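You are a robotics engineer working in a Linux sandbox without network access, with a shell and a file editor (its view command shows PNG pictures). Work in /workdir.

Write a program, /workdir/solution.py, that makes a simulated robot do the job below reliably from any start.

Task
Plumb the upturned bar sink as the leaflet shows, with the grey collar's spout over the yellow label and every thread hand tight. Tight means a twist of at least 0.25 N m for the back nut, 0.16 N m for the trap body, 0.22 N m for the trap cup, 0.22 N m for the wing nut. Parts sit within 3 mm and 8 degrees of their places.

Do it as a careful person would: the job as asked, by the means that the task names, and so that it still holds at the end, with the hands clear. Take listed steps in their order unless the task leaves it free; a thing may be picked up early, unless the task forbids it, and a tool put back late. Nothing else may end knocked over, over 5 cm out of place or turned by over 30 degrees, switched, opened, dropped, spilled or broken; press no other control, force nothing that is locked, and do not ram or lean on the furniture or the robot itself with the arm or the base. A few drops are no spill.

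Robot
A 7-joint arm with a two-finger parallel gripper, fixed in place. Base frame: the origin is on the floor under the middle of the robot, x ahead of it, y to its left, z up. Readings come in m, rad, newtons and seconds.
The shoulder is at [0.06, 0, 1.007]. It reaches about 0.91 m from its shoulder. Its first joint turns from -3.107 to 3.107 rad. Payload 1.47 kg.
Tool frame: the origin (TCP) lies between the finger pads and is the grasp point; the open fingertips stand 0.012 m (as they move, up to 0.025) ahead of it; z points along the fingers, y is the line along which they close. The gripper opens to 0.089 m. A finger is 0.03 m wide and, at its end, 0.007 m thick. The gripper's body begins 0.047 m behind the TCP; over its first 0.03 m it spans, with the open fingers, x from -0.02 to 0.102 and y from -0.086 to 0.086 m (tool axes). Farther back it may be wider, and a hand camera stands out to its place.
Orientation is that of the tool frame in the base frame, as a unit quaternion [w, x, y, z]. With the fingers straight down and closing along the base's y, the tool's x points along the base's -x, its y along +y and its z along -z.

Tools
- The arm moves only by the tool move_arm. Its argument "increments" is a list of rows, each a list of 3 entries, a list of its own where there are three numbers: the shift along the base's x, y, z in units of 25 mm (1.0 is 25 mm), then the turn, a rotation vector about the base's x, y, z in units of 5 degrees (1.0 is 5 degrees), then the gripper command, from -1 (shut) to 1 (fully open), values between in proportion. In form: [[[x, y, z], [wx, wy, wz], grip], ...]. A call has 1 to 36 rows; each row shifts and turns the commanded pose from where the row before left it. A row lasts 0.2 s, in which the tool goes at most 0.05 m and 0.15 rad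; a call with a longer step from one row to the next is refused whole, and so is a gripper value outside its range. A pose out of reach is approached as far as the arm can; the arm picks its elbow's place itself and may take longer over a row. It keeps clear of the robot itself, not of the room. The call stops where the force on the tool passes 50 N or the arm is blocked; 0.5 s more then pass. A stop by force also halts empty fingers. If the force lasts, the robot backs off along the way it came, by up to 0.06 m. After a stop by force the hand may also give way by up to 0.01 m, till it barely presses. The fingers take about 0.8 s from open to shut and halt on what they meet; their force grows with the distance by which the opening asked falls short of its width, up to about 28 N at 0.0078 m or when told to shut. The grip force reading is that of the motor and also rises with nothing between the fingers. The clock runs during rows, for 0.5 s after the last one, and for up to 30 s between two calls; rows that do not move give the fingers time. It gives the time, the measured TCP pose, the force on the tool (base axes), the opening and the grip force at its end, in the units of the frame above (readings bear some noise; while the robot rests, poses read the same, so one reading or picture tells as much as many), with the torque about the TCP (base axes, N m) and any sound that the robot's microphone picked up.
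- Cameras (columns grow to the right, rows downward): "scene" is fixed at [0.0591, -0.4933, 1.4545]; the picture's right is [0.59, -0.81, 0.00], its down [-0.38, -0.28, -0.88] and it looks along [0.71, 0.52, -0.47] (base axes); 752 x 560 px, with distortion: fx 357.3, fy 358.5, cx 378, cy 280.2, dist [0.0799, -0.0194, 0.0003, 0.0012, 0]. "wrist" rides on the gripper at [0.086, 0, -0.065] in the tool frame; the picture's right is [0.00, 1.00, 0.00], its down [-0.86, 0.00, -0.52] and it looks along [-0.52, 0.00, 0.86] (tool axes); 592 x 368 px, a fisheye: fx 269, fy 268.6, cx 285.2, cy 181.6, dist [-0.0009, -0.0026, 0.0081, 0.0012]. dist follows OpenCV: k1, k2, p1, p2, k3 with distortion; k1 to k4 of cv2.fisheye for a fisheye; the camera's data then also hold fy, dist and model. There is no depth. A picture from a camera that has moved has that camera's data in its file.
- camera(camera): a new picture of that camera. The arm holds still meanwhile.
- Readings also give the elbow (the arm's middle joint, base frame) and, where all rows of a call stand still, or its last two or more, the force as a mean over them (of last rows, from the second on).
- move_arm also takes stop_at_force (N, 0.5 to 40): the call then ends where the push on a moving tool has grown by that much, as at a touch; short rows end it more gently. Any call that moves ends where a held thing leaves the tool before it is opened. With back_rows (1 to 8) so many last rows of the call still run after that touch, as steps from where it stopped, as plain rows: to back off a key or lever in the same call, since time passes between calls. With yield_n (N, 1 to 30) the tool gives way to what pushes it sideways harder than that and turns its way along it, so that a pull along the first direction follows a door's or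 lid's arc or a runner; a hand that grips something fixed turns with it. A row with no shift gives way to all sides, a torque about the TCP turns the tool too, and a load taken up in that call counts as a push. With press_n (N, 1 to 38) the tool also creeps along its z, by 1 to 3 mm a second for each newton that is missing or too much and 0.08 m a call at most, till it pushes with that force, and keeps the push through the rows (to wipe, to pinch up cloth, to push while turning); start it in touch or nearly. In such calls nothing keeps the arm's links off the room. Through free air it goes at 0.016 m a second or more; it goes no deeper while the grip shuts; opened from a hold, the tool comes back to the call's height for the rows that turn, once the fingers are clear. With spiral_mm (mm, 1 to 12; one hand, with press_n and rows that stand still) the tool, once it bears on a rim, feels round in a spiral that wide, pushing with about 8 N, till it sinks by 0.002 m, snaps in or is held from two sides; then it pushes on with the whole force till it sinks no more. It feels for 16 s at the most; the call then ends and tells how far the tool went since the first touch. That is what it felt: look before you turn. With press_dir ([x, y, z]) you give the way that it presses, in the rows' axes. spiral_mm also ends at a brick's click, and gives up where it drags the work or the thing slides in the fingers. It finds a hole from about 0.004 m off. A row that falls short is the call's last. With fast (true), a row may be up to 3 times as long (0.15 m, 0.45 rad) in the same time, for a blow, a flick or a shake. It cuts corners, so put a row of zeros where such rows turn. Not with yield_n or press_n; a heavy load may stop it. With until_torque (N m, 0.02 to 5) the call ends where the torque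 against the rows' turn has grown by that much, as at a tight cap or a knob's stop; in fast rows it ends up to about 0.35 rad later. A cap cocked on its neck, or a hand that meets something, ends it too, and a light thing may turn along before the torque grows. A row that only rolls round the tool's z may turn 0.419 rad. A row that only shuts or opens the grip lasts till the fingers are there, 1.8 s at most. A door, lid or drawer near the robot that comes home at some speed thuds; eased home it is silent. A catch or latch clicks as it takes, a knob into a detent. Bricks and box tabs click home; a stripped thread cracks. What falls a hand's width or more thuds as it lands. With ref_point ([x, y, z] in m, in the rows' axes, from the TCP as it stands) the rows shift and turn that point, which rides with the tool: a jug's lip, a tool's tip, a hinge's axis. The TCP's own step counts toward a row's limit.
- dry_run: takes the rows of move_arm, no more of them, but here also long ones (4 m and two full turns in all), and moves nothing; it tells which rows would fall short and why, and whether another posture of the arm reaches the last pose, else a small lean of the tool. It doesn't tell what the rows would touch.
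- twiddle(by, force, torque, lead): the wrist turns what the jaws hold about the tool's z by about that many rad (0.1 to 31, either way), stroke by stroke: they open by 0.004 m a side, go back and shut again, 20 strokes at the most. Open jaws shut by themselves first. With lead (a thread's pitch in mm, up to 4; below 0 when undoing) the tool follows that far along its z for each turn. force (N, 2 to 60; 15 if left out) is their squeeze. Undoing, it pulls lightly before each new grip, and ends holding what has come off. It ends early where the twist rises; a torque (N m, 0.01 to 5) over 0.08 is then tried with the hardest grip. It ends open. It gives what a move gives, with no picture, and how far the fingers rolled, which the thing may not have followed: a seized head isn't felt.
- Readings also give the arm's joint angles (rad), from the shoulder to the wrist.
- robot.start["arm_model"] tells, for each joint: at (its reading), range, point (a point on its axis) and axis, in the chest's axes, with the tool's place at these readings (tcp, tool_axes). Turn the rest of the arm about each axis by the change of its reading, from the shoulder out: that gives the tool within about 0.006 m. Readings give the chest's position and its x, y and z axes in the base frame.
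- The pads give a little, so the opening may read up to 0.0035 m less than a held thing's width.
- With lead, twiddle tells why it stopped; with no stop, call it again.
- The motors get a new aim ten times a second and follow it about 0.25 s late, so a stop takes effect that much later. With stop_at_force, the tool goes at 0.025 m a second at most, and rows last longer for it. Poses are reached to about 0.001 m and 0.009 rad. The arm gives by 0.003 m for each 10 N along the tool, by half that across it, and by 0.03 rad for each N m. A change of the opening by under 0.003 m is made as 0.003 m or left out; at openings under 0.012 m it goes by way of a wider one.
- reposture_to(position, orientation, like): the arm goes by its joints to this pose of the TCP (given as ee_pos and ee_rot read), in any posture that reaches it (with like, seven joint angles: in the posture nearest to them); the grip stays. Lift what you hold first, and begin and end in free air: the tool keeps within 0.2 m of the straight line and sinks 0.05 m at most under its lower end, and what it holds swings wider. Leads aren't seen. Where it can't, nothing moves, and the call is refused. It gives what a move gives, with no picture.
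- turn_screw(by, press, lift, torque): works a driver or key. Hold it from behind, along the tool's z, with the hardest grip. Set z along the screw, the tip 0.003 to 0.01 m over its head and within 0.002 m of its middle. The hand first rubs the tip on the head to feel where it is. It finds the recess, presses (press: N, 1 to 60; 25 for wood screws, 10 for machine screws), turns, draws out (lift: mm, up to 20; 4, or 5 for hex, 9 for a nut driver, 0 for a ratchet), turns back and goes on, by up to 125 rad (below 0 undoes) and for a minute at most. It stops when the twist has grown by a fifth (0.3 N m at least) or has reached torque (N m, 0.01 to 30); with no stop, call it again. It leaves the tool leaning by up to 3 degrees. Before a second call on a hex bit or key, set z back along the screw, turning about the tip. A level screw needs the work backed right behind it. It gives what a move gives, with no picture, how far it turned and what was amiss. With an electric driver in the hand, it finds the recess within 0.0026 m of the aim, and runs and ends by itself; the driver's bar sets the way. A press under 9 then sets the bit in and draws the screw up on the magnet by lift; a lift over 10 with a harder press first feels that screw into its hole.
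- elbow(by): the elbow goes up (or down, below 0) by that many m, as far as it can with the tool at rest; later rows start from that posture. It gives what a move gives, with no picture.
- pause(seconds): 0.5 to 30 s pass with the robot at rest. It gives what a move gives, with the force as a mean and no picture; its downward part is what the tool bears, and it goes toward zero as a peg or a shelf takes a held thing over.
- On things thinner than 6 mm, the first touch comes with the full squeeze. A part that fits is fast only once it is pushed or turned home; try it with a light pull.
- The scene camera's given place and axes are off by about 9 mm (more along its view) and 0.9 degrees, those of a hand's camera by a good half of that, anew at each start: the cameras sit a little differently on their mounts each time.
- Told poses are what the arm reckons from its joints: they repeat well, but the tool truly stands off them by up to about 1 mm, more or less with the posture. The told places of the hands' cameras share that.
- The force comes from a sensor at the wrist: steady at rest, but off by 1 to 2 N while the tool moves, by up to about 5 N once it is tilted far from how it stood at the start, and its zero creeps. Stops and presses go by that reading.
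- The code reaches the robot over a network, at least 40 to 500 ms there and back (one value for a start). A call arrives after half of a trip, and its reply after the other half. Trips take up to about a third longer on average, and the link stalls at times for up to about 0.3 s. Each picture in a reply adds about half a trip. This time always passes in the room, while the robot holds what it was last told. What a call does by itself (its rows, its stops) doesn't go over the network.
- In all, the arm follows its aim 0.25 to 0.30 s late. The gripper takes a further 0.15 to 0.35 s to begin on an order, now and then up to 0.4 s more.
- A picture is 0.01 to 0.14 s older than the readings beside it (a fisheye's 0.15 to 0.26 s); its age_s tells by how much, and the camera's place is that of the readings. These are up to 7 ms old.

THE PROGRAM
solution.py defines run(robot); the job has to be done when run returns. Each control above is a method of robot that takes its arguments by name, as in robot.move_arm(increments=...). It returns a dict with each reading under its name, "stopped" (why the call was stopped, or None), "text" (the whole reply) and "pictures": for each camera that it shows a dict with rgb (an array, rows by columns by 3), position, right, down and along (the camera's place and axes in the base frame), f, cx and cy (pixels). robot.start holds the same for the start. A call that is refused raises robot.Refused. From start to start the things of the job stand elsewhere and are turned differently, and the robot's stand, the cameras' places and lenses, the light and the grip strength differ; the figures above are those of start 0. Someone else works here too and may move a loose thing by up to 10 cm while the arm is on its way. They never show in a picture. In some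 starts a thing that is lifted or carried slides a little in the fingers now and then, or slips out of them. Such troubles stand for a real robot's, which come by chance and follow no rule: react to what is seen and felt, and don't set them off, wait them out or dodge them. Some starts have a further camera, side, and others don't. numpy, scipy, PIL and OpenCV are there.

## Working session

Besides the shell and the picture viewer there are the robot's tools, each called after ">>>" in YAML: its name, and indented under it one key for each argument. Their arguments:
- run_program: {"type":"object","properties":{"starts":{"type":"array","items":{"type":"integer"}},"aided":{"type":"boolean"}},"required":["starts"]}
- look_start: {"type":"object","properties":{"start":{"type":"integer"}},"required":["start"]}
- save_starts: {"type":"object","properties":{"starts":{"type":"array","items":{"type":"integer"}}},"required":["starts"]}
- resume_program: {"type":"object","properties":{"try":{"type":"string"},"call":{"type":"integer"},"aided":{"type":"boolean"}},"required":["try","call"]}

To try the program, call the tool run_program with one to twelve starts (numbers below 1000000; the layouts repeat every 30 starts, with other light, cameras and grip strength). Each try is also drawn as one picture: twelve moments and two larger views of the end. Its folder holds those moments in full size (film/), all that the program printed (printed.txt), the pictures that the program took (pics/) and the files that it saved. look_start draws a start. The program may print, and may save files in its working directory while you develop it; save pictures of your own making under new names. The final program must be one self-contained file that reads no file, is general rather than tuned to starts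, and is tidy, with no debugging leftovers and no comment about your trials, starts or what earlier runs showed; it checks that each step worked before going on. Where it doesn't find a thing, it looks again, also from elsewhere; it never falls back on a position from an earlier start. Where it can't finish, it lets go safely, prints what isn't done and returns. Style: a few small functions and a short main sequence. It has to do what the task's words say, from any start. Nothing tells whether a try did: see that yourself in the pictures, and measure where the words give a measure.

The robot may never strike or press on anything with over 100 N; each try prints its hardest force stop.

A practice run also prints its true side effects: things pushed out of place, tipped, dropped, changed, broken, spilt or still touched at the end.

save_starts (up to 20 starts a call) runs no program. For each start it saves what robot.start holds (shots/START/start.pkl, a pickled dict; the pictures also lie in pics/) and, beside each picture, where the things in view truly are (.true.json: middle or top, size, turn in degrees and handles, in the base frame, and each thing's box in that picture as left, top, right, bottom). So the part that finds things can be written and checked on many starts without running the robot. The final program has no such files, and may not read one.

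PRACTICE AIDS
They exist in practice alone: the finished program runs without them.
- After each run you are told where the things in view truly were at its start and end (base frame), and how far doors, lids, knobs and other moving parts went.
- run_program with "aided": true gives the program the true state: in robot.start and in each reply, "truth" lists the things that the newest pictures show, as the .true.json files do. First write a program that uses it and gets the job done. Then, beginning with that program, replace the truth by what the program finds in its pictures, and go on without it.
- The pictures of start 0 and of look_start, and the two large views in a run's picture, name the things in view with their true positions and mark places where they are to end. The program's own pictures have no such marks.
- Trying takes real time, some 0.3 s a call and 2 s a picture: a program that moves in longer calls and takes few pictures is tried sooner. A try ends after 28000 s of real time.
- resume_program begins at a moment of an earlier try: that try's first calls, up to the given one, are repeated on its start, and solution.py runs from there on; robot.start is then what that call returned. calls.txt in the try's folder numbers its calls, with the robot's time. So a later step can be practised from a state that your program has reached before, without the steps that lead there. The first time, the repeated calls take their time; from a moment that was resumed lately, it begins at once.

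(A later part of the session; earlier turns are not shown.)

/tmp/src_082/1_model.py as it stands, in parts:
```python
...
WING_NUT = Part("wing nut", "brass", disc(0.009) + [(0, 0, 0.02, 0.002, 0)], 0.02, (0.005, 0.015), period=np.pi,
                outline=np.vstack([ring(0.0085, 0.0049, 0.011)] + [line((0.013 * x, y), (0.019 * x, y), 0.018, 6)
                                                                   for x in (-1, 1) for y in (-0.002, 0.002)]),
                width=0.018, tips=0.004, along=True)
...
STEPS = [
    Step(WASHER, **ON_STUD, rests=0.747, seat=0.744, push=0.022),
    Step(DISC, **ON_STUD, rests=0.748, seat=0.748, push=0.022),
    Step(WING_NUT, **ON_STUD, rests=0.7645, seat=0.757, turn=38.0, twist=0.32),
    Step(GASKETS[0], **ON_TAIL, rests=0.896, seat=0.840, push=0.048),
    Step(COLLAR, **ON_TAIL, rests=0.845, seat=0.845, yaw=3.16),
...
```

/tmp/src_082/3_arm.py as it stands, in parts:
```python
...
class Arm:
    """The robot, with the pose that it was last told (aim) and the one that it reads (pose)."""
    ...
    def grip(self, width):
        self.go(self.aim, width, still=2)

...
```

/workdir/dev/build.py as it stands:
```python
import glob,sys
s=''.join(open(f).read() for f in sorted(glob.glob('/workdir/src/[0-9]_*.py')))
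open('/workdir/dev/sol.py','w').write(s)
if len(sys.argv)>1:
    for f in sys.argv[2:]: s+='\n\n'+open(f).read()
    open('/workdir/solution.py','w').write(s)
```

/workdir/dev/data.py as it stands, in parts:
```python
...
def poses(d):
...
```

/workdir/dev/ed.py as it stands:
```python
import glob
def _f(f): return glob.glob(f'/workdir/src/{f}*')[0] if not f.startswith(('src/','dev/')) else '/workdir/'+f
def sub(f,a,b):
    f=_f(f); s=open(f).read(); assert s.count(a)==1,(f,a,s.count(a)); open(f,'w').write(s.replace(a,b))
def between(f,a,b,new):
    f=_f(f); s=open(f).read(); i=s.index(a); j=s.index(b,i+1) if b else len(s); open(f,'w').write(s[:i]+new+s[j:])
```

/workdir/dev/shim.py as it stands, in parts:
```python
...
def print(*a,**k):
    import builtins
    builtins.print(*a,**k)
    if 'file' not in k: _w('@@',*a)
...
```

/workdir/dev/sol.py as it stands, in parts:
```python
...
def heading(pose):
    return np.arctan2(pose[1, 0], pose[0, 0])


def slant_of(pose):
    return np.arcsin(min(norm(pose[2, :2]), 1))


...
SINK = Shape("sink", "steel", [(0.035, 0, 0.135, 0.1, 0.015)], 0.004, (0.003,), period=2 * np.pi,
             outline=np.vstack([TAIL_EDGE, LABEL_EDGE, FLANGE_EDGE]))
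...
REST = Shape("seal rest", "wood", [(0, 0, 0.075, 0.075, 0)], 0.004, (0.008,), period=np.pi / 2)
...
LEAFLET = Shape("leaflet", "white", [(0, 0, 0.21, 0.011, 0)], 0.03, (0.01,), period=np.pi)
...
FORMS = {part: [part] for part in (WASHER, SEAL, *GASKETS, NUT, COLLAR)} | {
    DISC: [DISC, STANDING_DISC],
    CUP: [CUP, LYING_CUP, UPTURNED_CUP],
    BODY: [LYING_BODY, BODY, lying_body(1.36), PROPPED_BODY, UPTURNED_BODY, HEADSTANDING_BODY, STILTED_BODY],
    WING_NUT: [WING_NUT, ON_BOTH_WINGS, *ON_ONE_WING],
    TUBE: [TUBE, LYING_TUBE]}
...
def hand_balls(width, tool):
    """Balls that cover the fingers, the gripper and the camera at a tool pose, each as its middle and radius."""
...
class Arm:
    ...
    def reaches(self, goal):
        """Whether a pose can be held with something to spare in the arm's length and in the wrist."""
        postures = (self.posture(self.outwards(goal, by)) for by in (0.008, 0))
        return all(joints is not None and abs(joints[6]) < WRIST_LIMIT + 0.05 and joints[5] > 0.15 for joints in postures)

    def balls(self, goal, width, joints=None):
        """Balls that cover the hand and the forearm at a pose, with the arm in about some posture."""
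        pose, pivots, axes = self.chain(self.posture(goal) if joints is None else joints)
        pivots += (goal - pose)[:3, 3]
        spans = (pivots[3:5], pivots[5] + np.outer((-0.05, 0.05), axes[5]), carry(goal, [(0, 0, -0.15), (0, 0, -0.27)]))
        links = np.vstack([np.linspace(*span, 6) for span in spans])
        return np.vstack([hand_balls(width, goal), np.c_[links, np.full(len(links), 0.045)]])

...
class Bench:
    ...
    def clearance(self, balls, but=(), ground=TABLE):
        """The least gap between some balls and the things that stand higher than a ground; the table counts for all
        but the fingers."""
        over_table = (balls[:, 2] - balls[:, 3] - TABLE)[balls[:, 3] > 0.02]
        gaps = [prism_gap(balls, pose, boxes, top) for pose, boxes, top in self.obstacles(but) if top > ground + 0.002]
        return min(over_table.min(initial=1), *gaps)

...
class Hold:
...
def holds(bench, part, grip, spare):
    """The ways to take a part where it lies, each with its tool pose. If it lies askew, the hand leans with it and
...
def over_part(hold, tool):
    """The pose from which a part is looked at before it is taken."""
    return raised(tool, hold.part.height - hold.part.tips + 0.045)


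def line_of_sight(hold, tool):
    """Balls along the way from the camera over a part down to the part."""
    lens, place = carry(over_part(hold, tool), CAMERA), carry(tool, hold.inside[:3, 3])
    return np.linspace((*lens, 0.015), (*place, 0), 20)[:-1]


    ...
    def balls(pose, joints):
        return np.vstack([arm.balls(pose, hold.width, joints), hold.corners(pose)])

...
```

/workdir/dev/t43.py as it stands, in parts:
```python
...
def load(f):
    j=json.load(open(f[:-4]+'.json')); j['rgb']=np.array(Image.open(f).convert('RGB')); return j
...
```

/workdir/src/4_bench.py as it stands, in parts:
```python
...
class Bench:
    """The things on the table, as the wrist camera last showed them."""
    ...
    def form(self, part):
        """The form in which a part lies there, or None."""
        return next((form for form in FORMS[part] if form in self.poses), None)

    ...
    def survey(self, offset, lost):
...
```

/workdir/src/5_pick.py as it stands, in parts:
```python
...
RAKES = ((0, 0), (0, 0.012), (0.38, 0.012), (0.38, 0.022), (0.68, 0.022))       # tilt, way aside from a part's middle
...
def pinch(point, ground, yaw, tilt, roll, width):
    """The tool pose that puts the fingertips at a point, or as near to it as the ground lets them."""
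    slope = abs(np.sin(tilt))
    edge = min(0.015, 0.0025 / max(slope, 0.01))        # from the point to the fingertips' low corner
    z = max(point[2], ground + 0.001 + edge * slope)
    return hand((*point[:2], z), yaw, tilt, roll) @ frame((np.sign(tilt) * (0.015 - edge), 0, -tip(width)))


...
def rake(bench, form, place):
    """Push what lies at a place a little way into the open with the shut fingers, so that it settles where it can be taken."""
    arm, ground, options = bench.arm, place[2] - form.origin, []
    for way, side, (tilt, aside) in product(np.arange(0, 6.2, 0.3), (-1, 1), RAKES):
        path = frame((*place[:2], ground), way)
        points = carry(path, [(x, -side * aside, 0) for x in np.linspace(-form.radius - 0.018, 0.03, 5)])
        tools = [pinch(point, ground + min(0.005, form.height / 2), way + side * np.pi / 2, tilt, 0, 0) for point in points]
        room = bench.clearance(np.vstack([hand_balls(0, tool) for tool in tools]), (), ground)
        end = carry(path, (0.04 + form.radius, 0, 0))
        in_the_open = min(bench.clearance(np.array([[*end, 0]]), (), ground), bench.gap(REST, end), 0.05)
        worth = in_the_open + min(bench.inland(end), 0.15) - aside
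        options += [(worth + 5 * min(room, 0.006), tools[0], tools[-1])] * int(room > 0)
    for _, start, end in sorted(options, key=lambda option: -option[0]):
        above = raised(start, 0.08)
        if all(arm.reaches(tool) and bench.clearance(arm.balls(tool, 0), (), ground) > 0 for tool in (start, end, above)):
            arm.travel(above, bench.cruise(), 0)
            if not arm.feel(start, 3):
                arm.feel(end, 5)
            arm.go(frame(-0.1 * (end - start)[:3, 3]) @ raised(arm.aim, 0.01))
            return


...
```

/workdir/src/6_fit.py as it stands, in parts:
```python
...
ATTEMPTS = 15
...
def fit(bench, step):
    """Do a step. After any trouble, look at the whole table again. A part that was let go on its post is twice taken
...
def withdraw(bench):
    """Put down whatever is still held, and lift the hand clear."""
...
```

```bash
cd /workdir && cat > dev/drops8.py <<'E'

def _run(robot):
    bench=Bench(Arm(robot))
    for step in STEPS[:2]:
        bench.loose.remove(step.part); bench.stack.append((step.plan, step.seat+step.part.height))
    bench.arm.grip(0.089)
    bench.survey(0, WING_NUT)
    global ATTEMPTS; ATTEMPTS=9
    _sv=bench.survey
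    bench.survey=lambda offset,lost:_sv(offset,lost or (None if bench.form(WING_NUT) else WING_NUT))
    print('RESULT',fit(bench, STEPS[2]))
    withdraw(bench)
E
python3 dev/build.py x dev/shim.py dev/drops8.py; grep -n " 610.0 s" runs/081_start518/calls.txt; grep -n " 335.6 s" runs/081_start516/calls.txt;  grep -n " 309.3 s" runs/081_start514/calls.txt
```

```text
367:367 610.0 s move_arm
187:187 335.6 s move_arm
174:174 309.3 s move_arm
```

>>> resume_program:
  try: "081_start514"
  call: 174
  aided: true

```text
start 514: the program ran to its end; ended at 1003 s after 322 calls; force stops 0; side effects: none; picture: runs/082_start514/film.png
truly, at the start (base frame, m): bar sink middle [0.51, 0.199, 0.818], turned -88.0 degrees; black gasket middle [0.417, 0.499, 0.758], turned -97.0 degrees; overflow collar middle [0.456, 0.591, 0.749], turned -11.0 degrees; black gasket middle [0.408, 0.423, 0.758], turned -97.0 degrees; dip tube middle [0.637, -0.029, 0.777], turned -100.0 degrees; red seal middle [0.492, 0.49, 0.758], turned -97.0 degrees; blue washer middle [0.483, 0.414, 0.758], turned -97.0 degrees; clamp disc middle [0.69, 0.066, 0.744], turned -111.0 degrees; back nut middle [0.594, 0.494, 0.746], turned 178.0 degrees; trap body middle [0.472, -0.033, 0.765], turned 178.0 degrees; trap cup middle [0.374, -0.112, 0.768], turned -178.0 degrees; wing nut middle [0.586, -0.07, 0.75], turned 115.0 degrees; seal rest middle [0.45, 0.456, 0.748], turned -97.0 degrees
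truly, at the end (base frame, m): bar sink middle [0.51, 0.2, 0.818], turned -88.0 degrees; black gasket middle [0.417, 0.499, 0.758], turned -97.0 degrees; overflow collar middle [0.456, 0.591, 0.749], turned -11.0 degrees; black gasket middle [0.408, 0.423, 0.758], turned -97.0 degrees; dip tube middle [0.637, -0.029, 0.777], turned -100.0 degrees; red seal middle [0.492, 0.49, 0.758], turned -97.0 degrees; blue washer middle [0.514, 0.091, 0.746], turned 87.0 degrees; clamp disc middle [0.514, 0.09, 0.752], turned 155.0 degrees; back nut middle [0.594, 0.494, 0.746], turned 178.0 degrees; trap body middle [0.472, -0.033, 0.765], turned 178.0 degrees; trap cup middle [0.374, -0.112, 0.768], turned -178.0 degrees; wing nut middle [0.48, 0.119, 0.754], turned -56.0 degrees; waste leaflet middle [0.866, 0.13, 0.873], turned -93.0 degrees; seal rest middle [0.45, 0.456, 0.748], turned -97.0 degrees
wing nut: the fingers met something on the way down
wing nut: the fingers met something on the way down
wing nut: it is not on its post
wing nut: the fingers met something on the way down
wing nut: the fingers met something on the way down
wing nut: the fingers met something on the way down
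wing nut: it is not on its post
wing nut: the hand did not get through (stopped in row 2: the force on the tool changed by as much as was asked; the commanded pose now lies on the row's line, as far along as the tool got)
wing nut: the fingers met something on the way down
RESULT False
```

```bash
cd /workdir && python3 dev/lg.py 082_start514 40 140 'survey' | head -70; grep -n "WING_NUT =" -B3 -A8 src/1_model.py; grep -n "^BOWL\b" -A3 src/1_model.py; grep -n "^STEPS" -B3 -A16 src/1_model.py
```

```text
## calibrated sink share=.93 at [.5083 .2339 .74  ] yaw -88.2 ERR [-.4 -.1  0. ] -.2 tilt 0
65 seek>hover>travel rep [.4822 .1135 .971] y1.80 t10 j-1.70 F[.7 .2 .1] T.01 o.0888 g.0
66 seek>hover>travel [.4825 .1133 .8336] y1.80 t10 j-1.78 F[.5 .1 .6] T.0 o.05 g.1
67 seek>hover camera
## locate wing nut score=.13 share=.29 slant=.0 form=0 all=[[.13 .29] [.07 .3] [.07 .32] [.07 .35]] at [.4941 .1038 .744 ] yaw 146.4 ERR [ 13.1 -14.2   0. ] -157.6 tilt 0
68 seek>hover>travel [.4818 .1127 .9713] y1.79 t10 j-1.70 F[.4 .3 .3] T.01 o.05 g.2
69 seek>hover>travel rep [.482 .1131 .971] y-1.34 t10 j1.43 F[.7 .2 .5] T.02 o.05 g.0
70 seek>hover>travel [.4828 .1131 .8335] y-1.34 t10 j1.35 F[.7 -.1 .2] T.02 o.05 g.1
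71 seek>hover camera
## locate wing nut score=.56 share=.55 slant=.0 form=0 all=[[.56 .55] [.45 .38] [.45 .34] [.45 .38]] at [.4804 .117  .744 ] yaw -54.2 ERR [-.6 -1.   0. ] 1.8 tilt 0
72 pick_up>pick_up>hover>travel [.4821 .1128 .9707] y-1.34 t10 j1.43 F[.7 .1 .1] T.01 o.05 g.0
73 pick_up>pick_up>hover>travel rep [.4817 .1134 .9707] y-1.35 t10 j1.44 F[.6 .3 .3] T.01 o.05 g.1
74 pick_up>pick_up>hover>travel [.481 .1128 .8342] y-1.35 t10 j1.36 F[.7 .3 .4] T.02 o.05 g.2
75 pick_up>pick_up>hover camera
## locate wing nut score=.56 share=.49 slant=.0 form=0 all=[[.56 .49] [.47 .4] [.47 .27] [.47 .39]] at [.4805 .1168 .744 ] yaw 126.3 ERR [-.5 -1.2  0. ] -177.7 tilt 0
76 pick_up>pick_up [.4815 .1126 .8011] y-1.34 t10 j1.32 F[.7 .1 .2] T.01 o.05 g.2
77 pick_up>pick_up>feel [.4816 .1126 .7816] y-1.34 t10 j1.31 F[.5 .0 .9] T.01 o.05 g.1 STOP row 9: force
@@ wing nut: the fingers met something on the way down
100 seek>hover>travel rep [.4824 .1129 .971] y-1.34 t10 j1.44 F[.5 .0 .3] T.0 o.05 g.1
101 seek>hover>travel [.4825 .1129 .8337] y-1.34 t10 j1.35 F[.6 .0 .4] T.0 o.05 g.1
102 seek>hover camera
## locate wing nut score=.57 share=.47 slant=.0 form=0 all=[[.57 .47] [.46 .34] [.46 .33] [.46 .43]] at [.4804 .1168 .744 ] yaw 126.7 ERR [-.6 -1.2  0. ] -177.3 tilt 0
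103 pick_up>pick_up>hover>travel [.4823 .1127 .9712] y-1.34 t10 j1.44 F[.7 .3 .1] T.0 o.05 g.0
104 pick_up>pick_up>hover>travel rep [.4811 .1134 .9708] y-1.33 t10 j1.42 F[.5 .1 .3] T-.01 o.05 g.2
105 pick_up>pick_up>hover>travel [.4812 .1129 .8336] y-1.33 t10 j1.33 F[.7 .1 .4] T.01 o.05 g.0
106 pick_up>pick_up>hover camera
## locate wing nut score=.54 share=.46 slant=.0 form=0 all=[[.54 .46] [.45 .35] [.45 .36] [.45 .43]] at [.4803 .1169 .744 ] yaw 125.1 ERR [-.7 -1.1  0. ] -178.9 tilt 0
107 pick_up>pick_up [.4807 .1128 .8004] y-1.36 t10 j1.33 F[.5 .0 .3] T.0 o.05 g.1
108 pick_up>pick_up>settle [.4809 .1126 .8007] y-1.36 t10 j1.33 F[.6 .1 .4] T.01 o.05 g.1
109 pick_up>pick_up>feel [.4814 .1131 .7817] y-1.36 t10 j1.31 F[.3 .0 1.0] T.01 o.05 g.0 STOP row 9: force
@@ wing nut: the fingers met something on the way down
132 seek>hover>travel rep [.4825 .1135 .9709] y1.80 t10 j-1.71 F[.5 .0 .5] T.01 o.05 g.0
133 seek>hover>travel [.4826 .1128 .8337] y1.80 t10 j-1.79 F[.5 .1 .5] T.02 o.05 g.0
134 seek>hover camera
## locate wing nut score=.14 share=.31 slant=.0 form=0 all=[[.14 .31] [.07 .26] [.07 .32] [.07 .34]] at [.4951 .1048 .744 ] yaw 143.1 ERR [ 14.1 -13.2   0. ] -160.9 tilt 0
## rake wing nut  at [.4817 .1167 .744 ] yaw .0 ERR [ .7 -1.3  0. ] 56.0 tilt 0
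## way sink low=[] j=[.12 .11 .08 2.34 .25 .72 -1.79] at [.5136 .0888 .946 ] yaw -62.3 ERR [   4.9 -145.2  206. ] 25.7 tilt 0
135 look_again>sight_post>bring>travel [.4824 .1125 .9706] y1.80 t10 j-1.71 F[.4 .3 -.1] T.01 o.05 g.0
136 look_again>sight_post>bring>travel rep [.5141 .0886 .9705] y-1.08 t0 j1.27 F[.4 .3 .2] T-.02 o.05 g.0
137 look_again>sight_post>bring>travel [.5137 .0891 .9462] y-1.08 t0 j1.28 F[.4 .1 .2] T-.01 o.05 g.0
138 look_again>sight_post camera
## track sink share=.63 at [.5084 .2339 .74  ] yaw -88.1 ERR [-.3 -0.   0. ] -.1 tilt 0
139 look_again>sight_post [.5136 .0885 .8493] y-1.08 t0 j1.30 F[.5 .3 .1] T-.01 o.05 g.0
140 look_again>sight_post camera
## track sink share=.54 at [.5085 .2345 .74  ] yaw -88.2 ERR [-.3  .5  0. ] -.2 tilt 0
## wings wing nut  at [.5132 .089  .7645] yaw -.1 ERR [ 32.2 -29.   20.5] 55.9 tilt 0
@@ wing nut: it is not on its post
261-              width=0.042, tips=-0.002)
262-DISC = Part("clamp disc", "steel", disc(0.022), 0.009, (0.001, 0.009), outline=ring(0.0216, 0.0053, 0.0089),
263-            width=0.044, tips=0.002)
264:WING_NUT = Part("wing nut", "brass", disc(0.009) + [(0, 0, 0.02, 0.002, 0)], 0.02, (0.005, 0.015), period=np.pi,
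265-                outline=np.vstack([ring(0.0085, 0.0049, 0.011)] + [line((0.013 * x, y), (0.019 * x, y), 0.018, 6)
266-                                                                   for x in (-1, 1) for y in (-0.002, 0.002)]),
267-                width=0.018, tips=0.004, along=True)
268-GASKETS = [rubber(f"{which} black gasket", "black", 0.022, 0.005) for which in ("lower", "upper")]
269-COLLAR = Part("overflow collar", "grey", disc(0.028) + [(0.04, 0, 0.016, 0.0085, 0)], 0.018, (0.002, 0.016), 0.022,
270-              period=2 * np.pi, width=0.056, tips=0.004, sides=(0, 1, -1),
271-              outline=np.vstack([ring(0.028, 0.0218, 0.017), placed(stub(0.0085, 0.056, 15), leaning(np.pi / 2, 0, 0.009))]))
272-NUT = Part("back nut", "white", disc(0.028), 0.012, (0.001, 0.012), 0.0215, outline=ring(0.028, 0.0218, 0.0109),
--
308-WHOLE_CUP = np.vstack([circle(0.025, 0.057, OUT), flanks(0.0285, 0, 0.051), pipe_end(0.0285, 0.023, 0, DOWN)])
309-WHOLE_TUBE = np.vstack([pipe_end(0.0159, 0.01275, 0.075, UP), flanks(0.0159, 0, 0.075), pipe_end(0.0159, 0.01275, 0, DOWN)])
310-WHOLE_DISC = np.vstack([pipe_end(0.0216, 0.0053, 0.009, UP), pipe_end(0.0216, 0.0053, 0, DOWN)])
311:WHOLE_WING_NUT = np.vstack([pipe_end(0.0085, 0.0049, 0, DOWN), circle(0.0085, 0.011, OUT)]
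312-                           + [placed(rectangle(*span, 0.008, 0.001, 0.001, 15), frame((0, 0, 0.0116), 0, 0, -np.pi / 2))
313-                              for span in ((-0.0196, -0.0077), (0.0077, 0.0196))])
314-
315-LYING_BODY, STILTED_BODY = lying_body(-1.36), lying_body(0, 0.0605)
316-PROPPED_BODY = fallen(BODY, WHOLE_BODY, leaning(0.68, -0.028, 0.018, np.pi / 2), [(0, 0, 0.036, 0.022, 0.006)], 0.073,
317-                      levels=(0.033, 0.053), width=0.057, tips=0.042)
318-UPTURNED_BODY = fallen(BODY, WHOLE_BODY, leaning(2.72, -0.01, 0.077, np.pi / 2), disc(0.029), 0.08, levels=(0.045, 0.075),
319-                       width=0.057, tips=0.051, becomes=STILTED_BODY, laid=leaning(1.15, 0.002, 0.0505))
254:BOWL = Shape("bowl", "steel", [(0, 0, 0.047, 0.047, 0.05)], 0.1)
255-REST = Shape("seal rest", "wood", [(0, 0, 0.075, 0.075, 0)], 0.004, (0.008,), period=np.pi / 2)
256-TRACK = 0.038       # from the rest's middle to that of each pair of rails
257-REST_RAILS = [(0, track + y, 0.07, 0.003, 0) for track in (-TRACK, TRACK) for y in (-0.012, 0.012)]
344-ON_TAIL = dict(post=0, mouth=TAIL_EDGE, rim=0.896)
345-ON_STUD = dict(post=STUD, mouth=FLANGE_EDGE, rim=0.774)
346-ON_NECK = dict(post=0, mouth=placed(NECK_EDGE, frame((0, 0, 0.142))), rim=0.956)
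347:STEPS = [
348-    Step(WASHER, **ON_STUD, rests=0.747, seat=0.744, push=0.022),
349-    Step(DISC, **ON_STUD, rests=0.748, seat=0.748, push=0.022),
350-    Step(WING_NUT, **ON_STUD, rests=0.7645, seat=0.757, turn=38.0, twist=0.32),
351-    Step(GASKETS[0], **ON_TAIL, rests=0.896, seat=0.840, push=0.048),
352-    Step(COLLAR, **ON_TAIL, rests=0.845, seat=0.845, yaw=3.16),
353-    Step(GASKETS[1], **ON_TAIL, rests=0.896, seat=0.863, push=0.048),
354-    Step(NUT, **ON_TAIL, rests=0.875, seat=0.868, turn=19.0, twist=0.36),
355-    Step(BODY, **ON_TAIL, rests=0.889, seat=0.882, yaw=np.pi, turn=19.0, twist=0.26),
356-    Step(SEAL, **ON_NECK, rests=0.956, seat=0.940, push=0.051),
357-    Step(TUBE, **ON_NECK, rests=0.9065, seat=0.9065, push=0.02),
358-    Step(CUP, 0, placed(TUBE_EDGE, frame((0, 0, 0.1665))), 0.9815, rests=0.9535, seat=0.944, turn=19.0, twist=0.32),
359-]
360-
```

```bash
cd /workdir && ls dev | tr '\n' ' '; cat > /tmp/t.py <<'E'
import sys,pickle; sys.path.insert(0,'/workdir/dev')
import sol; from sol import *
sol.note=lambda *a,**k:None
meta=pickle.load(open('/workdir/runs/082_start514/meta.pkl','rb'))
import glob
st=pickle.load(open(sorted(glob.glob('/workdir/shots/*/start.pkl'))[0],'rb'))
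for f in glob.glob('/workdir/shots/*/start.pkl'):
    if int(f.split('/')[-2])%30==514%30: st=pickle.load(open(f,'rb')); print(f)
class R: start=st
b=Bench(Arm(R))
m=[m for m in meta if m['n']==75][0]
shapes={(s.name,0):s for s in (SINK,REST,LEAFLET)}
for p,fs in FORMS.items():
    for i,f in enumerate(fs): shapes[(f.name,i)]=f
print(list(m['poses']))
for k,v in m['poses'].items():
    s=shapes.get(k) or shapes[(k[0],0)]
    b.poses[s]=v
for step in STEPS[:2]: b.stack.append((step.plan, step.seat+step.part.height))
part=WING_NUT; ground=b.poses[part][2,3]; arm=b.arm
rooms=[(b.clearance(hand_balls(h.opening,t),(part,),ground),h,t) for h,t in holds(b,part,(0,0,0.018),0)]
for r,h,t in sorted(rooms,key=lambda o:-o[0])[:25]:
    ok=arm.reaches(t)
    print(round(r,4),round(h.cost,2),round(heading(t),2),round(np.degrees(slant_of(t))),h.opening,ok,arm.reaches(over_part(h,t)),ok and round(b.clearance(arm.balls(t,h.opening),(part,),ground),4),round(b.clearance(line_of_sight(h,t),(part,),ground),4))
E
python3 /tmp/t.py
```

```text
ba.py base.py build.py cal.pkl cam.py d1.npy d1b.npy data.py disc.pkl dr.sh drops.py drops2.py drops3.py drops4.py drops5.py drops6.py drops7.py drops8.py ed.py exp.py final.py first3.py head.py kin.py last.py lay.py leaf.py lg.py m2.py m3.py meas.py mv.py off.py p.py par.py pops.py pops2.py q.py rel.py rings.py sheet.py shim.py show.py slips.py sol.py start1.py sum.py t.py t1.py t10.py t11.py t12.py t13.py t14.py t15.py t16.py t17.py t18.py t19.py t2.py t20.py t21.py t22.py t23.py t23b.py t24.py t25.py t26.py t27.py t28.py t29.py t3.py t30.py t31.py t32.py t33.py t34.py t35.py t36.py t37.py t38.py t39.py t4.py t40.py t41.py t42.py t43.py t5.py t6.py t7.py t8.py t9.py tab.py tables.pkl three.py turns.py two.py v0.py v1.py vis.py wing.pkl wing1.py wing2.pkl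 x1.py x2.py /workdir/shots/4/start.pkl
[('sink', 0), ('leaflet', 0), ('seal rest', 0), ('red seal', 0), ('lower black gasket', 0), ('upper black gasket', 0), ('back nut', 0), ('overflow collar', 0), ('trap cup', 0), ('trap body', 0), ('dip tube', 0), ('wing nut', 0)]
-0.0021 3.24 1.8 44 0.05 True True -0.0021 0.008
-0.0028 3.32 1.8 48 0.05 True True -0.0028 0.0129
-0.0034 3.16 1.8 39 0.05 True True -0.0034 0.0032
-0.0042 3.15 -1.35 10 0.05 True True -0.0042 0.0112
-0.0042 2.65 1.8 10 0.05 True True -0.0042 -0.0205
-0.0044 3.08 1.8 34 0.05 True True -0.0044 -0.0015
-0.0046 2.75 1.8 15 0.05 True True -0.0046 -0.018
-0.0054 2.98 1.8 29 0.05 True True -0.0054 -0.0071
-0.0054 2.94 2.2 48 0.03 True True -0.0054 0.0127
-0.0056 3.33 -1.35 20 0.05 True True -0.0056 0.0093
-0.0057 2.86 1.8 22 0.05 True True -0.0057 -0.0132
-0.0063 3.46 1.4 34 0.05 True True -0.0063 -0.0014
-0.0064 3.54 1.4 39 0.05 True True -0.0064 0.0033
-0.0065 3.36 1.4 29 0.05 True True -0.0065 -0.007
-0.0065 3.62 1.4 44 0.05 True True -0.0065 0.008
-0.0066 2.86 2.2 44 0.03 True True -0.0066 0.0086
-0.0067 3.7 1.4 48 0.05 True True -0.0067 0.0129
-0.0072 3.24 1.4 22 0.05 True True -0.0072 -0.0131
-0.0075 3.75 -1.75 20 0.05 True True -0.0075 0.0148
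-0.0075 2.78 2.2 39 0.03 True True -0.0075 0.0046
-0.0076 2.95 1.4 5 0.05 True True -0.0076 -0.024
-0.0083 3.13 1.4 15 0.05 True True -0.0083 -0.0179
-0.0083 2.7 2.2 34 0.03 True True -0.0083 0.0006
-0.0085 3.57 -1.75 10 0.05 True True -0.0085 0.0157
-0.0085 3.03 1.4 10 0.05 True True -0.0085 -0.0204
```

```bash
cd /workdir/dev && cat > p.py <<'E'
from ed import *
sub('5_','''    for way, side, (tilt, aside) in product(np.arange(0, 6.2, 0.3), (-1, 1), RAKES):''','''    heights = min(0.005, form.height / 2), min(0.015, 0.75 * form.height)
    for way, side, (tilt, aside), z in product(np.arange(0, 6.2, 0.3), (-1, 1), RAKES, heights):''')
sub('5_','''pinch(point, ground + min(0.005, form.height / 2), way''','''pinch(point, ground + z, way''')
sub('5_','''0.15) - aside
''','''0.15) - aside - 2 * z
''')
E
python3 p.py; cd ..; python3 dev/build.py x dev/shim.py dev/drops8.py
```

```text
(no output)
```

>>> resume_program:
  try: "081_start514"
  call: 174
  aided: true

```text
start 514: the program ran to its end; ended at 1041 s after 348 calls; force stops 0; side effects: none; picture: runs/083_start514/film.png
truly, at the start (base frame, m): bar sink middle [0.51, 0.199, 0.818], turned -88.0 degrees; black gasket middle [0.417, 0.499, 0.758], turned -97.0 degrees; overflow collar middle [0.456, 0.591, 0.749], turned -11.0 degrees; black gasket middle [0.408, 0.423, 0.758], turned -97.0 degrees; dip tube middle [0.637, -0.029, 0.777], turned -100.0 degrees; red seal middle [0.492, 0.49, 0.758], turned -97.0 degrees; blue washer middle [0.483, 0.414, 0.758], turned -97.0 degrees; clamp disc middle [0.69, 0.066, 0.744], turned -111.0 degrees; back nut middle [0.594, 0.494, 0.746], turned 178.0 degrees; trap body middle [0.472, -0.033, 0.765], turned 178.0 degrees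; trap cup middle [0.374, -0.112, 0.768], turned -178.0 degrees; wing nut middle [0.586, -0.07, 0.75], turned 115.0 degrees; seal rest middle [0.45, 0.456, 0.748], turned -97.0 degrees
truly, at the end (base frame, m): bar sink middle [0.511, 0.202, 0.818], turned -88.0 degrees; black gasket middle [0.417, 0.499, 0.758], turned -97.0 degrees; overflow collar middle [0.456, 0.591, 0.749], turned -11.0 degrees; black gasket middle [0.408, 0.423, 0.758], turned -97.0 degrees; dip tube middle [0.637, -0.029, 0.777], turned -100.0 degrees; red seal middle [0.492, 0.49, 0.758], turned -97.0 degrees; clamp disc middle [0.515, 0.092, 0.752], turned 156.0 degrees; back nut middle [0.594, 0.494, 0.746], turned 178.0 degrees; trap body middle [0.472, -0.033, 0.765], turned 178.0 degrees; trap cup middle [0.374, -0.112, 0.768], turned -178.0 degrees; wing nut middle [0.48, 0.12, 0.754], turned -151.0 degrees; waste leaflet middle [0.866, 0.13, 0.873], turned -93.0 degrees
wing nut: the fingers met something on the way down
wing nut: the fingers met something on the way down
wing nut: it is not on its post
wing nut: it is not where it was seen
wing nut: the fingers met something on the way down
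wing nut: the fingers met something on the way down
wing nut: the fingers met something on the way down
wing nut: it is not on its post
wing nut: it is not on its post
RESULT False
```

>>> resume_program:
  try: "081_start516"
  call: 187
  aided: true

```text
start 516: the program ran to its end; ended at 1320 s after 447 calls; force stops 0; side effects: none; picture: runs/084_start516/film.png
truly, at the start (base frame, m): bar sink middle [0.616, 0.073, 0.818], turned 94.0 degrees; black gasket middle [0.542, 0.385, 0.758], turned -100.0 degrees; overflow collar middle [0.743, 0.331, 0.749], turned -142.0 degrees; black gasket middle [0.529, 0.311, 0.758], turned -100.0 degrees; dip tube middle [0.689, -0.233, 0.777], turned -48.0 degrees; red seal middle [0.616, 0.372, 0.758], turned -100.0 degrees; blue washer middle [0.603, 0.298, 0.758], turned -100.0 degrees; clamp disc middle [0.587, -0.261, 0.744], turned -141.0 degrees; back nut middle [0.418, 0.268, 0.746], turned 56.0 degrees; trap body middle [0.492, -0.207, 0.765], turned -82.0 degrees; trap cup middle [0.669, -0.151, 0.768], turned -130.0 degrees; wing nut middle [0.44, 0.054, 0.75], turned 112.0 degrees
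truly, at the end (base frame, m): bar sink middle [0.616, 0.072, 0.818], turned 94.0 degrees; black gasket middle [0.542, 0.385, 0.758], turned -100.0 degrees; overflow collar middle [0.743, 0.331, 0.749], turned -142.0 degrees; black gasket middle [0.529, 0.311, 0.758], turned -100.0 degrees; dip tube middle [0.689, -0.233, 0.777], turned -48.0 degrees; red seal middle [0.616, 0.372, 0.758], turned -100.0 degrees; clamp disc middle [0.609, 0.182, 0.752], turned -12.0 degrees; back nut middle [0.418, 0.268, 0.746], turned 56.0 degrees; trap body middle [0.492, -0.207, 0.765], turned -82.0 degrees; trap cup middle [0.669, -0.151, 0.768], turned -130.0 degrees; wing nut middle [0.565, 0.161, 0.753], turned 16.0 degrees; seal rest middle [0.573, 0.342, 0.748], turned -100.0 degrees; waste leaflet middle [0.925, 0.219, 0.873], turned -86.0 degrees
wing nut: it is not on its post
wing nut: it is not on its post
wing nut: it is not on its post
wing nut: it is not where it was seen
wing nut: it is not on its post
wing nut: it is not on its post
wing nut: it is not on its post
wing nut: it is not on its post
wing nut: it is not on its post
RESULT False
```

>>> resume_program:
  try: "081_start518"
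  call: 367
  aided: true

```text
start 518: the program ran to its end; ended at 1003 s after 239 calls; force stops 0; side effects: none; picture: runs/085_start518/film.png
truly, at the start (base frame, m): bar sink middle [0.454, 0.063, 0.818], turned -167.0 degrees; black gasket middle [0.376, 0.346, 0.758], turned -73.0 degrees; overflow collar middle [0.632, 0.299, 0.749], turned 40.0 degrees; black gasket middle [0.399, 0.273, 0.758], turned -73.0 degrees; dip tube middle [0.696, -0.173, 0.777], turned -43.0 degrees; red seal middle [0.449, 0.369, 0.758], turned -73.0 degrees; blue washer middle [0.471, 0.296, 0.758], turned -73.0 degrees; clamp disc middle [0.679, 0.008, 0.744], turned -151.0 degrees; back nut middle [0.715, 0.448, 0.746], turned -3.0 degrees; trap body middle [0.458, -0.172, 0.765], turned -108.0 degrees; trap cup middle [0.574, -0.154, 0.768], turned 168.0 degrees; wing nut middle [0.535, -0.288, 0.75], turned 146.0 degrees
truly, at the end (base frame, m): bar sink middle [0.454, 0.063, 0.818], turned -168.0 degrees; black gasket middle [0.376, 0.346, 0.758], turned -73.0 degrees; overflow collar middle [0.632, 0.299, 0.749], turned 40.0 degrees; black gasket middle [0.399, 0.273, 0.758], turned -73.0 degrees; dip tube middle [0.696, -0.173, 0.777], turned -43.0 degrees; red seal middle [0.449, 0.369, 0.758], turned -73.0 degrees; clamp disc middle [0.346, 0.039, 0.752], turned 54.0 degrees; back nut middle [0.715, 0.448, 0.746], turned -3.0 degrees; trap body middle [0.458, -0.172, 0.765], turned -108.0 degrees; trap cup middle [0.574, -0.154, 0.768], turned 168.0 degrees; wing nut middle [0.346, 0.04, 0.767], turned -144.0 degrees; seal rest middle [0.424, 0.321, 0.748], turned -73.0 degrees
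RESULT True
```

```bash
cd /workdir; for r in 083_start514 084_start516; do echo == $r; grep -E "^@@|survey wing|locate wing|rake wing|rake>feel|pick_up>feel" runs/$r/log.txt | sed -E 's/ all=\[\[.*\]\]//; s/stopped in row/row/' | cut -c1-150; done
```

```text
== 083_start514
## survey wing nut score=0.3 form=0 at [0.4817 0.117  0.744 ] yaw 126.1 ERR [ 0.7 -1.   0. ] -177.9 tilt 0
## locate wing nut score=0.14 share=0.31 slant=0.0 form=0 at [0.4952 0.1039 0.744 ] yaw 145.5 ERR [ 14.2 -14.1   0. ] -158.5 tilt 0
## survey wing nut score=0.18 form=0 at [0.4817 0.117  0.744 ] yaw 126.1 ERR [ 0.7 -1.   0. ] -177.9 tilt 0
## locate wing nut score=0.56 share=0.52 slant=0.0 form=0 at [0.4806 0.117  0.744 ] yaw -53.4 ERR [-0.4 -1.   0. ] 2.6 tilt 0
## locate wing nut score=0.55 share=0.52 slant=0.0 form=0 at [0.4803 0.1172 0.744 ] yaw 126.1 ERR [-0.7 -0.8  0. ] -177.9 tilt 0
81 464.0 pick_up>pick_up>feel mov [0.4815, 0.1133, 0.7904] y-1.34 t10 j1.30 F[0.3, -0.3, 0.2] T-0.01 o0.0496 g0.0 STOP row 6: the force on the tool ch
@@ wing nut: the fingers met something on the way down
## survey wing nut score=0.25 form=0 at [0.4818 0.1169 0.744 ] yaw 126.1 ERR [ 0.8 -1.1  0. ] -177.9 tilt 0
## locate wing nut score=0.56 share=0.46 slant=0.0 form=0 at [0.4803 0.1171 0.744 ] yaw 126.8 ERR [-0.7 -0.9  0. ] -177.2 tilt 0
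## locate wing nut score=0.57 share=0.56 slant=0.0 form=0 at [0.4801 0.1176 0.744 ] yaw 127.2 ERR [-0.9 -0.4  0. ] -176.8 tilt 0
116 537.2 pick_up>pick_up>feel mov [0.4808, 0.1132, 0.7955] y-1.32 t10 j1.29 F[0.5, -0.7, -0.1] T-0.01 o0.0496 g0.0 STOP row 4: the force on the tool 
@@ wing nut: the fingers met something on the way down
## survey wing nut score=0.17 form=0 at [0.4816 0.117  0.744 ] yaw 126.1 ERR [ 0.6 -1.   0. ] -177.9 tilt 0
## locate wing nut score=0.13 share=0.29 slant=0.0 form=0 at [0.4945 0.1043 0.744 ] yaw 147.3 ERR [ 13.5 -13.7   0. ] -156.7 tilt 0
## rake wing nut  at [0.4816 0.117  0.744 ] yaw 0.0 ERR [ 0.6 -1.   0. ] 56.0 tilt 0
145 600.6 seek>rake>feel mov [0.5213, 0.11, 0.7874] y1.73 t22 j-2.09 F[0.5, -0.4, 0.5] T0.03 o0.0 g22.1 
146 606.0 seek>rake>feel mov [0.4548, 0.0978, 0.7878] y1.73 t22 j-2.16 F[0.4, -0.5, 1.2] T0.03 o0.0 g21.4 
@@ wing nut: it is not on its post
## survey wing nut score=0.11 form=0 at [0.4697 0.114  0.744 ] yaw 51.6 ERR [ 0.7 -0.   0. ] 179.6 tilt 0
## locate wing nut score=0.55 share=0.63 slant=0.0 form=0 at [0.4685 0.1133 0.744 ] yaw -128.1 ERR [-0.5 -0.7  0. ] -0.1 tilt 0
## locate wing nut score=0.05 share=0.27 slant=0.0 form=0 at [0.4581 0.1011 0.744 ] yaw 136.0 ERR [-10.9 -12.9   0. ] -96.0 tilt 0
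@@ wing nut: it is not where it was seen
## survey wing nut score=0.13 form=0 at [0.4697 0.114  0.744 ] yaw 51.6 ERR [0.7 0.  0. ] 179.6 tilt 0
## locate wing nut score=0.53 share=0.49 slant=0.0 form=0 at [0.4681 0.1134 0.744 ] yaw 51.9 ERR [-0.9 -0.6  0. ] 179.9 tilt 0
## locate wing nut score=0.5 share=0.44 slant=0.0 form=0 at [0.468  0.1124 0.744 ] yaw 50.5 ERR [-1.  -1.6  0. ] 178.5 tilt 0
213 747.8 pick_up>pick_up>feel mov [0.4663, 0.1086, 0.7816] y-1.86 t10 j1.78 F[-0.1, 0.2, 1.7] T0.01 o0.0504 g0.0 STOP row 9: the force on the tool ch
@@ wing nut: the fingers met something on the way down
## survey wing nut score=0.11 form=0 at [0.4697 0.1142 0.744 ] yaw 51.6 ERR [0.7 0.2 0. ] 179.6 tilt 0
## locate wing nut score=0.5 share=0.48 slant=0.0 form=0 at [0.4677 0.1129 0.744 ] yaw 51.9 ERR [-1.3 -1.1  0. ] 179.9 tilt 0
## locate wing nut score=0.52 share=0.42 slant=0.0 form=0 at [0.4675 0.1129 0.744 ] yaw 52.2 ERR [-1.5 -1.1  0. ] -179.8 tilt 0
244 811.3 pick_up>pick_up>feel mov [0.4669, 0.1109, 0.7969] y-2.23 t20 j1.72 F[0.4, -0.6, 1.1] T0.03 o0.0295 g0.1 STOP row 4: the force on the tool ch
@@ wing nut: the fingers met something on the way down
## survey wing nut score=0.13 form=0 at [0.4698 0.1139 0.744 ] yaw 51.6 ERR [ 0.8 -0.1  0. ] 179.6 tilt 0
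## locate wing nut score=0.47 share=0.47 slant=0.0 form=0 at [0.468  0.1125 0.744 ] yaw 54.9 ERR [-1.  -1.5  0. ] -177.1 tilt 0
## locate wing nut score=0.63 share=0.65 slant=0.0 form=0 at [0.4687 0.1138 0.744 ] yaw 52.9 ERR [-0.3 -0.2  0. ] -179.1 tilt 0
280 886.2 pick_up>pick_up>feel mov [0.4684, 0.1128, 0.7978] y0.92 t22 j-1.51 F[-0.8, -3.9, 1.4] T0.08 o0.0295 g0.1 STOP row 4: the force on the tool c
@@ wing nut: the fingers met something on the way down
## survey wing nut score=0.11 form=0 at [0.4708 0.1164 0.744 ] yaw 51.6 ERR [0.8 0.4 0. ] 179.6 tilt 0
## rake wing nut  at [0.4708 0.1164 0.744 ] yaw 0.0 ERR [0.8 0.4 0. ] 128.0 tilt 0
306 942.9 seek>rake>feel mov [0.4382, 0.0921, 0.7876] y1.87 t22 j-2.26 F[0.6, -0.4, 0.4] T0.03 o0.0 g22.3 
307 945.8 seek>rake>feel mov [0.4621, 0.0997, 0.7881] y1.87 t22 j-2.23 F[1.0, -0.3, 0.4] T0.07 o0.0 g21.8 STOP row 11: the force on the tool changed b
@@ wing nut: it is not on its post
## survey wing nut score=0.06 form=1 at [0.4798 0.1195 0.744 ] yaw 131.8 ERR [-0.2 -2.5  0. ] -92.2 tilt 0
## rake wing nut  at [0.4798 0.1195 0.744 ] yaw 0.0 ERR [-0.2 -2.5  0. ] 136.0 tilt 0
339 1018.5 seek>rake>feel mov [0.5212, 0.1126, 0.7871] y1.73 t22 j-2.02 F[0.7, -0.3, 0.5] T0.05 o0.0 g22.0 
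340 1024.1 seek>rake>feel mov [0.452, 0.1005, 0.7872] y1.73 t22 j-2.12 F[0.9, -0.6, 0.5] T0.06 o0.0 g21.9 
@@ wing nut: it is not on its post
@@ RESULT False
== 084_start516
## survey wing nut score=0.36 form=0 at [0.6127 0.155  0.744 ] yaw 40.1 ERR [ -2.3  -1.  -10. ] 110.1 tilt 90
## locate wing nut score=0.31 share=0.42 slant=0.0 form=0 at [0.6094 0.1834 0.744 ] yaw 150.7 ERR [ -5.6  27.4 -10. ] -139.3 tilt 90
## locate wing nut score=0.52 share=0.35 slant=0.0 form=0 at [0.6191 0.1534 0.744 ] yaw -120.9 ERR [  4.1  -2.6 -10. ] -50.9 tilt 90
## survey wing nut score=0.22 form=0 at [0.6127 0.155  0.744 ] yaw 40.1 ERR [ -2.3  -1.  -10. ] 110.1 tilt 90
## locate wing nut score=0.31 share=0.46 slant=0.0 form=0 at [0.6095 0.1835 0.744 ] yaw 151.8 ERR [ -5.5  27.5 -10. ] -138.2 tilt 90
## locate wing nut score=0.24 share=0.43 slant=0.0 form=3 at [0.6198 0.1486 0.744 ] yaw 41.7 ERR [  4.8  -7.4 -10. ] 111.7 tilt 90
## rake wing nut  at [0.6127 0.155  0.744 ] yaw 0.0 ERR [ -2.3  -1.  -10. ] 70.0 tilt 90
@@ wing nut: it is not on its post
## survey wing nut score=0.15 form=1 at [ 0.6128 -0.0371  0.84  ] yaw 17.2 ERR [  -2.2 -193.1   86. ] 87.2 tilt 90
## locate wing nut score=0.56 share=0.51 slant=0.0 form=3 at [ 0.6245 -0.0209  0.84  ] yaw 100.9 ERR [   9.5 -176.9   86. ] 170.9 tilt 90
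## locate wing nut score=0.58 share=0.39 slant=0.0 form=3 at [ 0.6244 -0.0256  0.84  ] yaw -96.3 ERR [   9.4 -181.6   86. ] -26.3 tilt 90
## locate wing nut score=0.51 share=0.41 slant=0.0 form=1 at [ 0.6233 -0.0239  0.84  ] yaw -86.2 ERR [   8.3 -179.9   86. ] -16.2 tilt 90
## locate wing nut score=0.57 share=0.32 slant=0.0 form=3 at [ 0.6307 -0.0285  0.84  ] yaw -158.4 ERR [  15.7 -184.5   86. ] -88.4 tilt 90
## survey wing nut score=0.13 form=0 at [0.6128 0.1519 0.744 ] yaw 40.1 ERR [ -2.2  -4.1 -10. ] 110.1 tilt 90
## locate wing nut score=0.25 share=0.4 slant=0.0 form=0 at [0.6097 0.1842 0.744 ] yaw 150.2 ERR [ -5.3  28.2 -10. ] -139.8 tilt 90
## locate wing nut score=0.19 share=0.37 slant=0.0 form=3 at [0.6209 0.1469 0.744 ] yaw 39.3 ERR [  5.9  -9.1 -10. ] 109.3 tilt 90
## rake wing nut  at [0.6128 0.1519 0.744 ] yaw 0.0 ERR [ -2.2  -4.1 -10. ] 70.0 tilt 90
152 650.6 seek>rake>feel mov [0.5748, 0.1653, 0.7875] y-1.57 t22 j2.25 F[-0.5, 0.0, 0.0] T0.04 o0.0 g21.5 
153 653.5 seek>rake>feel mov [0.6008, 0.1659, 0.7888] y-1.57 t22 j2.21 F[-1.8, -0.1, 2.0] T0.04 o0.0 g20.4 STOP row 11: the force on the tool changed 
@@ wing nut: it is not on its post
## survey wing nut score=0.08 form=0 at [0.6158 0.1548 0.744 ] yaw 40.1 ERR [ -2.2  -0.2 -10. ] 71.1 tilt 90
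## locate wing nut score=0.04 share=0.37 slant=0.0 form=0 at [0.6079 0.1857 0.744 ] yaw 116.4 ERR [-10.1  30.7 -10. ] 147.4 tilt 90
## rake wing nut  at [0.6158 0.1548 0.744 ] yaw 0.0 ERR [ -2.2  -0.2 -10. ] 31.0 tilt 90
@@ wing nut: it is not on its post
## survey wing nut score=0.04 form=0 at [0.6157 0.1549 0.744 ] yaw 114.6 ERR [ -2.3  -0.1 -10. ] 145.6 tilt 90
## locate wing nut score=0.43 share=0.43 slant=0.0 form=3 at [0.6116 0.1568 0.744 ] yaw -93.0 ERR [ -6.4   1.8 -10. ] -95.0 tilt 90
## locate wing nut score=0.44 share=0.42 slant=0.0 form=2 at [0.6172 0.1493 0.744 ] yaw 0.8 ERR [ -0.8  -4.7 -10. ] -1.2 tilt 90
## locate wing nut score=0.45 share=0.43 slant=0.0 form=2 at [0.6177 0.1482 0.744 ] yaw -0.5 ERR [ -0.3  -5.8 -10. ] -2.5 tilt 90
## locate wing nut score=0.49 share=0.38 slant=0.0 form=3 at [0.617  0.1527 0.744 ] yaw -9.8 ERR [ -1.   -1.3 -10. ] -11.8 tilt 90
## locate wing nut score=0.37 share=0.3 slant=0.0 form=0 at [0.6185 0.1668 0.744 ] yaw 138.1 ERR [  0.5  12.8 -10. ] 136.1 tilt 90
@@ wing nut: it is not where it was seen
## survey wing nut score=0.05 form=0 at [0.6189 0.1515 0.744 ] yaw 120.3 ERR [  0.9  -2.5 -10. ] 118.3 tilt 90
## locate wing nut score=0.45 share=0.41 slant=0.0 form=2 at [0.6188 0.149  0.744 ] yaw 1.6 ERR [  0.8  -5.  -10. ] -0.4 tilt 90
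## locate wing nut score=0.47 share=0.37 slant=0.0 form=3 at [0.6174 0.1476 0.744 ] yaw -5.4 ERR [ -0.6  -6.4 -10. ] -7.4 tilt 90
## rake wing nut  at [0.6189 0.1515 0.744 ] yaw 0.0 ERR [  0.9  -2.5 -10. ] -2.0 tilt 90
291 960.1 seek>rake>feel mov [0.6541, 0.1709, 0.7873] y-1.42 t22 j2.04 F[-0.4, -0.2, 0.1] T0.04 o0.0 g20.4 
292 965.5 seek>rake>feel mov [0.5875, 0.1599, 0.7874] y-1.42 t22 j2.13 F[-0.3, -0.2, -0.1] T0.03 o0.0 g21.1 
@@ wing nut: it is not on its post
## survey wing nut score=0.41 form=1 at [0.5677 0.1605 0.744 ] yaw 108.9 ERR [ 2.7 -0.5  1. ] 92.9 tilt 90
## survey wing nut score=0.25 form=1 at [0.5677 0.1605 0.744 ] yaw 108.9 ERR [ 2.7 -0.5  1. ] 92.9 tilt 90
## rake wing nut  at [0.5677 0.1605 0.744 ] yaw 0.0 ERR [ 2.7 -0.5  1. ] -16.0 tilt 90
329 1048.6 seek>rake>feel mov [0.5201, 0.1471, 0.7777] y-0.67 t39 j2.31 F[-0.4, -0.4, 0.1] T0.07 o0.0 g20.5 
330 1054.2 seek>rake>feel mov [0.5634, 0.2028, 0.7776] y-0.67 t39 j2.21 F[-0.4, -0.6, 0.0] T0.08 o0.0 g20.0 
@@ wing nut: it is not on its post
## survey wing nut score=0.16 form=1 at [0.5678 0.1606 0.744 ] yaw 103.1 ERR [ 2.8 -0.4  1. ] 87.1 tilt 90
## rake wing nut  at [0.5678 0.1606 0.744 ] yaw 0.0 ERR [ 2.8 -0.4  1. ] -16.0 tilt 90
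364 1129.7 seek>rake>feel mov [0.5205, 0.1472, 0.7771] y-0.67 t39 j2.32 F[-0.5, -0.4, 0.1] T0.06 o0.0 g20.0 
365 1135.3 seek>rake>feel mov [0.5635, 0.203, 0.7774] y-0.67 t39 j2.22 F[-0.5, -0.4, -0.1] T0.06 o0.0 g20.5 
@@ wing nut: it is not on its post
## survey wing nut score=0.1 form=1 at [0.5677 0.1604 0.744 ] yaw 103.1 ERR [ 2.7 -0.6  1. ] 87.1 tilt 90
## rake wing nut  at [0.5677 0.1604 0.744 ] yaw 0.0 ERR [ 2.7 -0.6  1. ] -16.0 tilt 90
400 1211.4 seek>rake>feel mov [0.5203, 0.1474, 0.7773] y-0.67 t39 j2.31 F[-0.5, -0.2, 0.1] T0.05 o0.0 g20.4 
401 1217.0 seek>rake>feel mov [0.5635, 0.2022, 0.7777] y-0.67 t39 j2.21 F[-0.5, -0.2, -0.1] T0.05 o0.0 g20.0 
@@ wing nut: it is not on its post
## survey wing nut score=0.05 form=1 at [0.5678 0.1606 0.744 ] yaw 108.9 ERR [ 2.8 -0.4  1. ] 92.9 tilt 90
## rake wing nut  at [0.5678 0.1606 0.744 ] yaw 0.0 ERR [ 2.8 -0.4  1. ] -16.0 tilt 90
435 1293.7 seek>rake>feel mov [0.5202, 0.1475, 0.7774] y-0.67 t39 j2.33 F[-0.5, -0.3, -0.1] T0.06 o0.0 g19.9 
436 1299.3 seek>rake>feel mov [0.5635, 0.2022, 0.7772] y-0.67 t39 j2.23 F[-0.7, -0.5, -0.1] T0.08 o0.0 g19.6 
@@ wing nut: it is not on its post
@@ RESULT False
```

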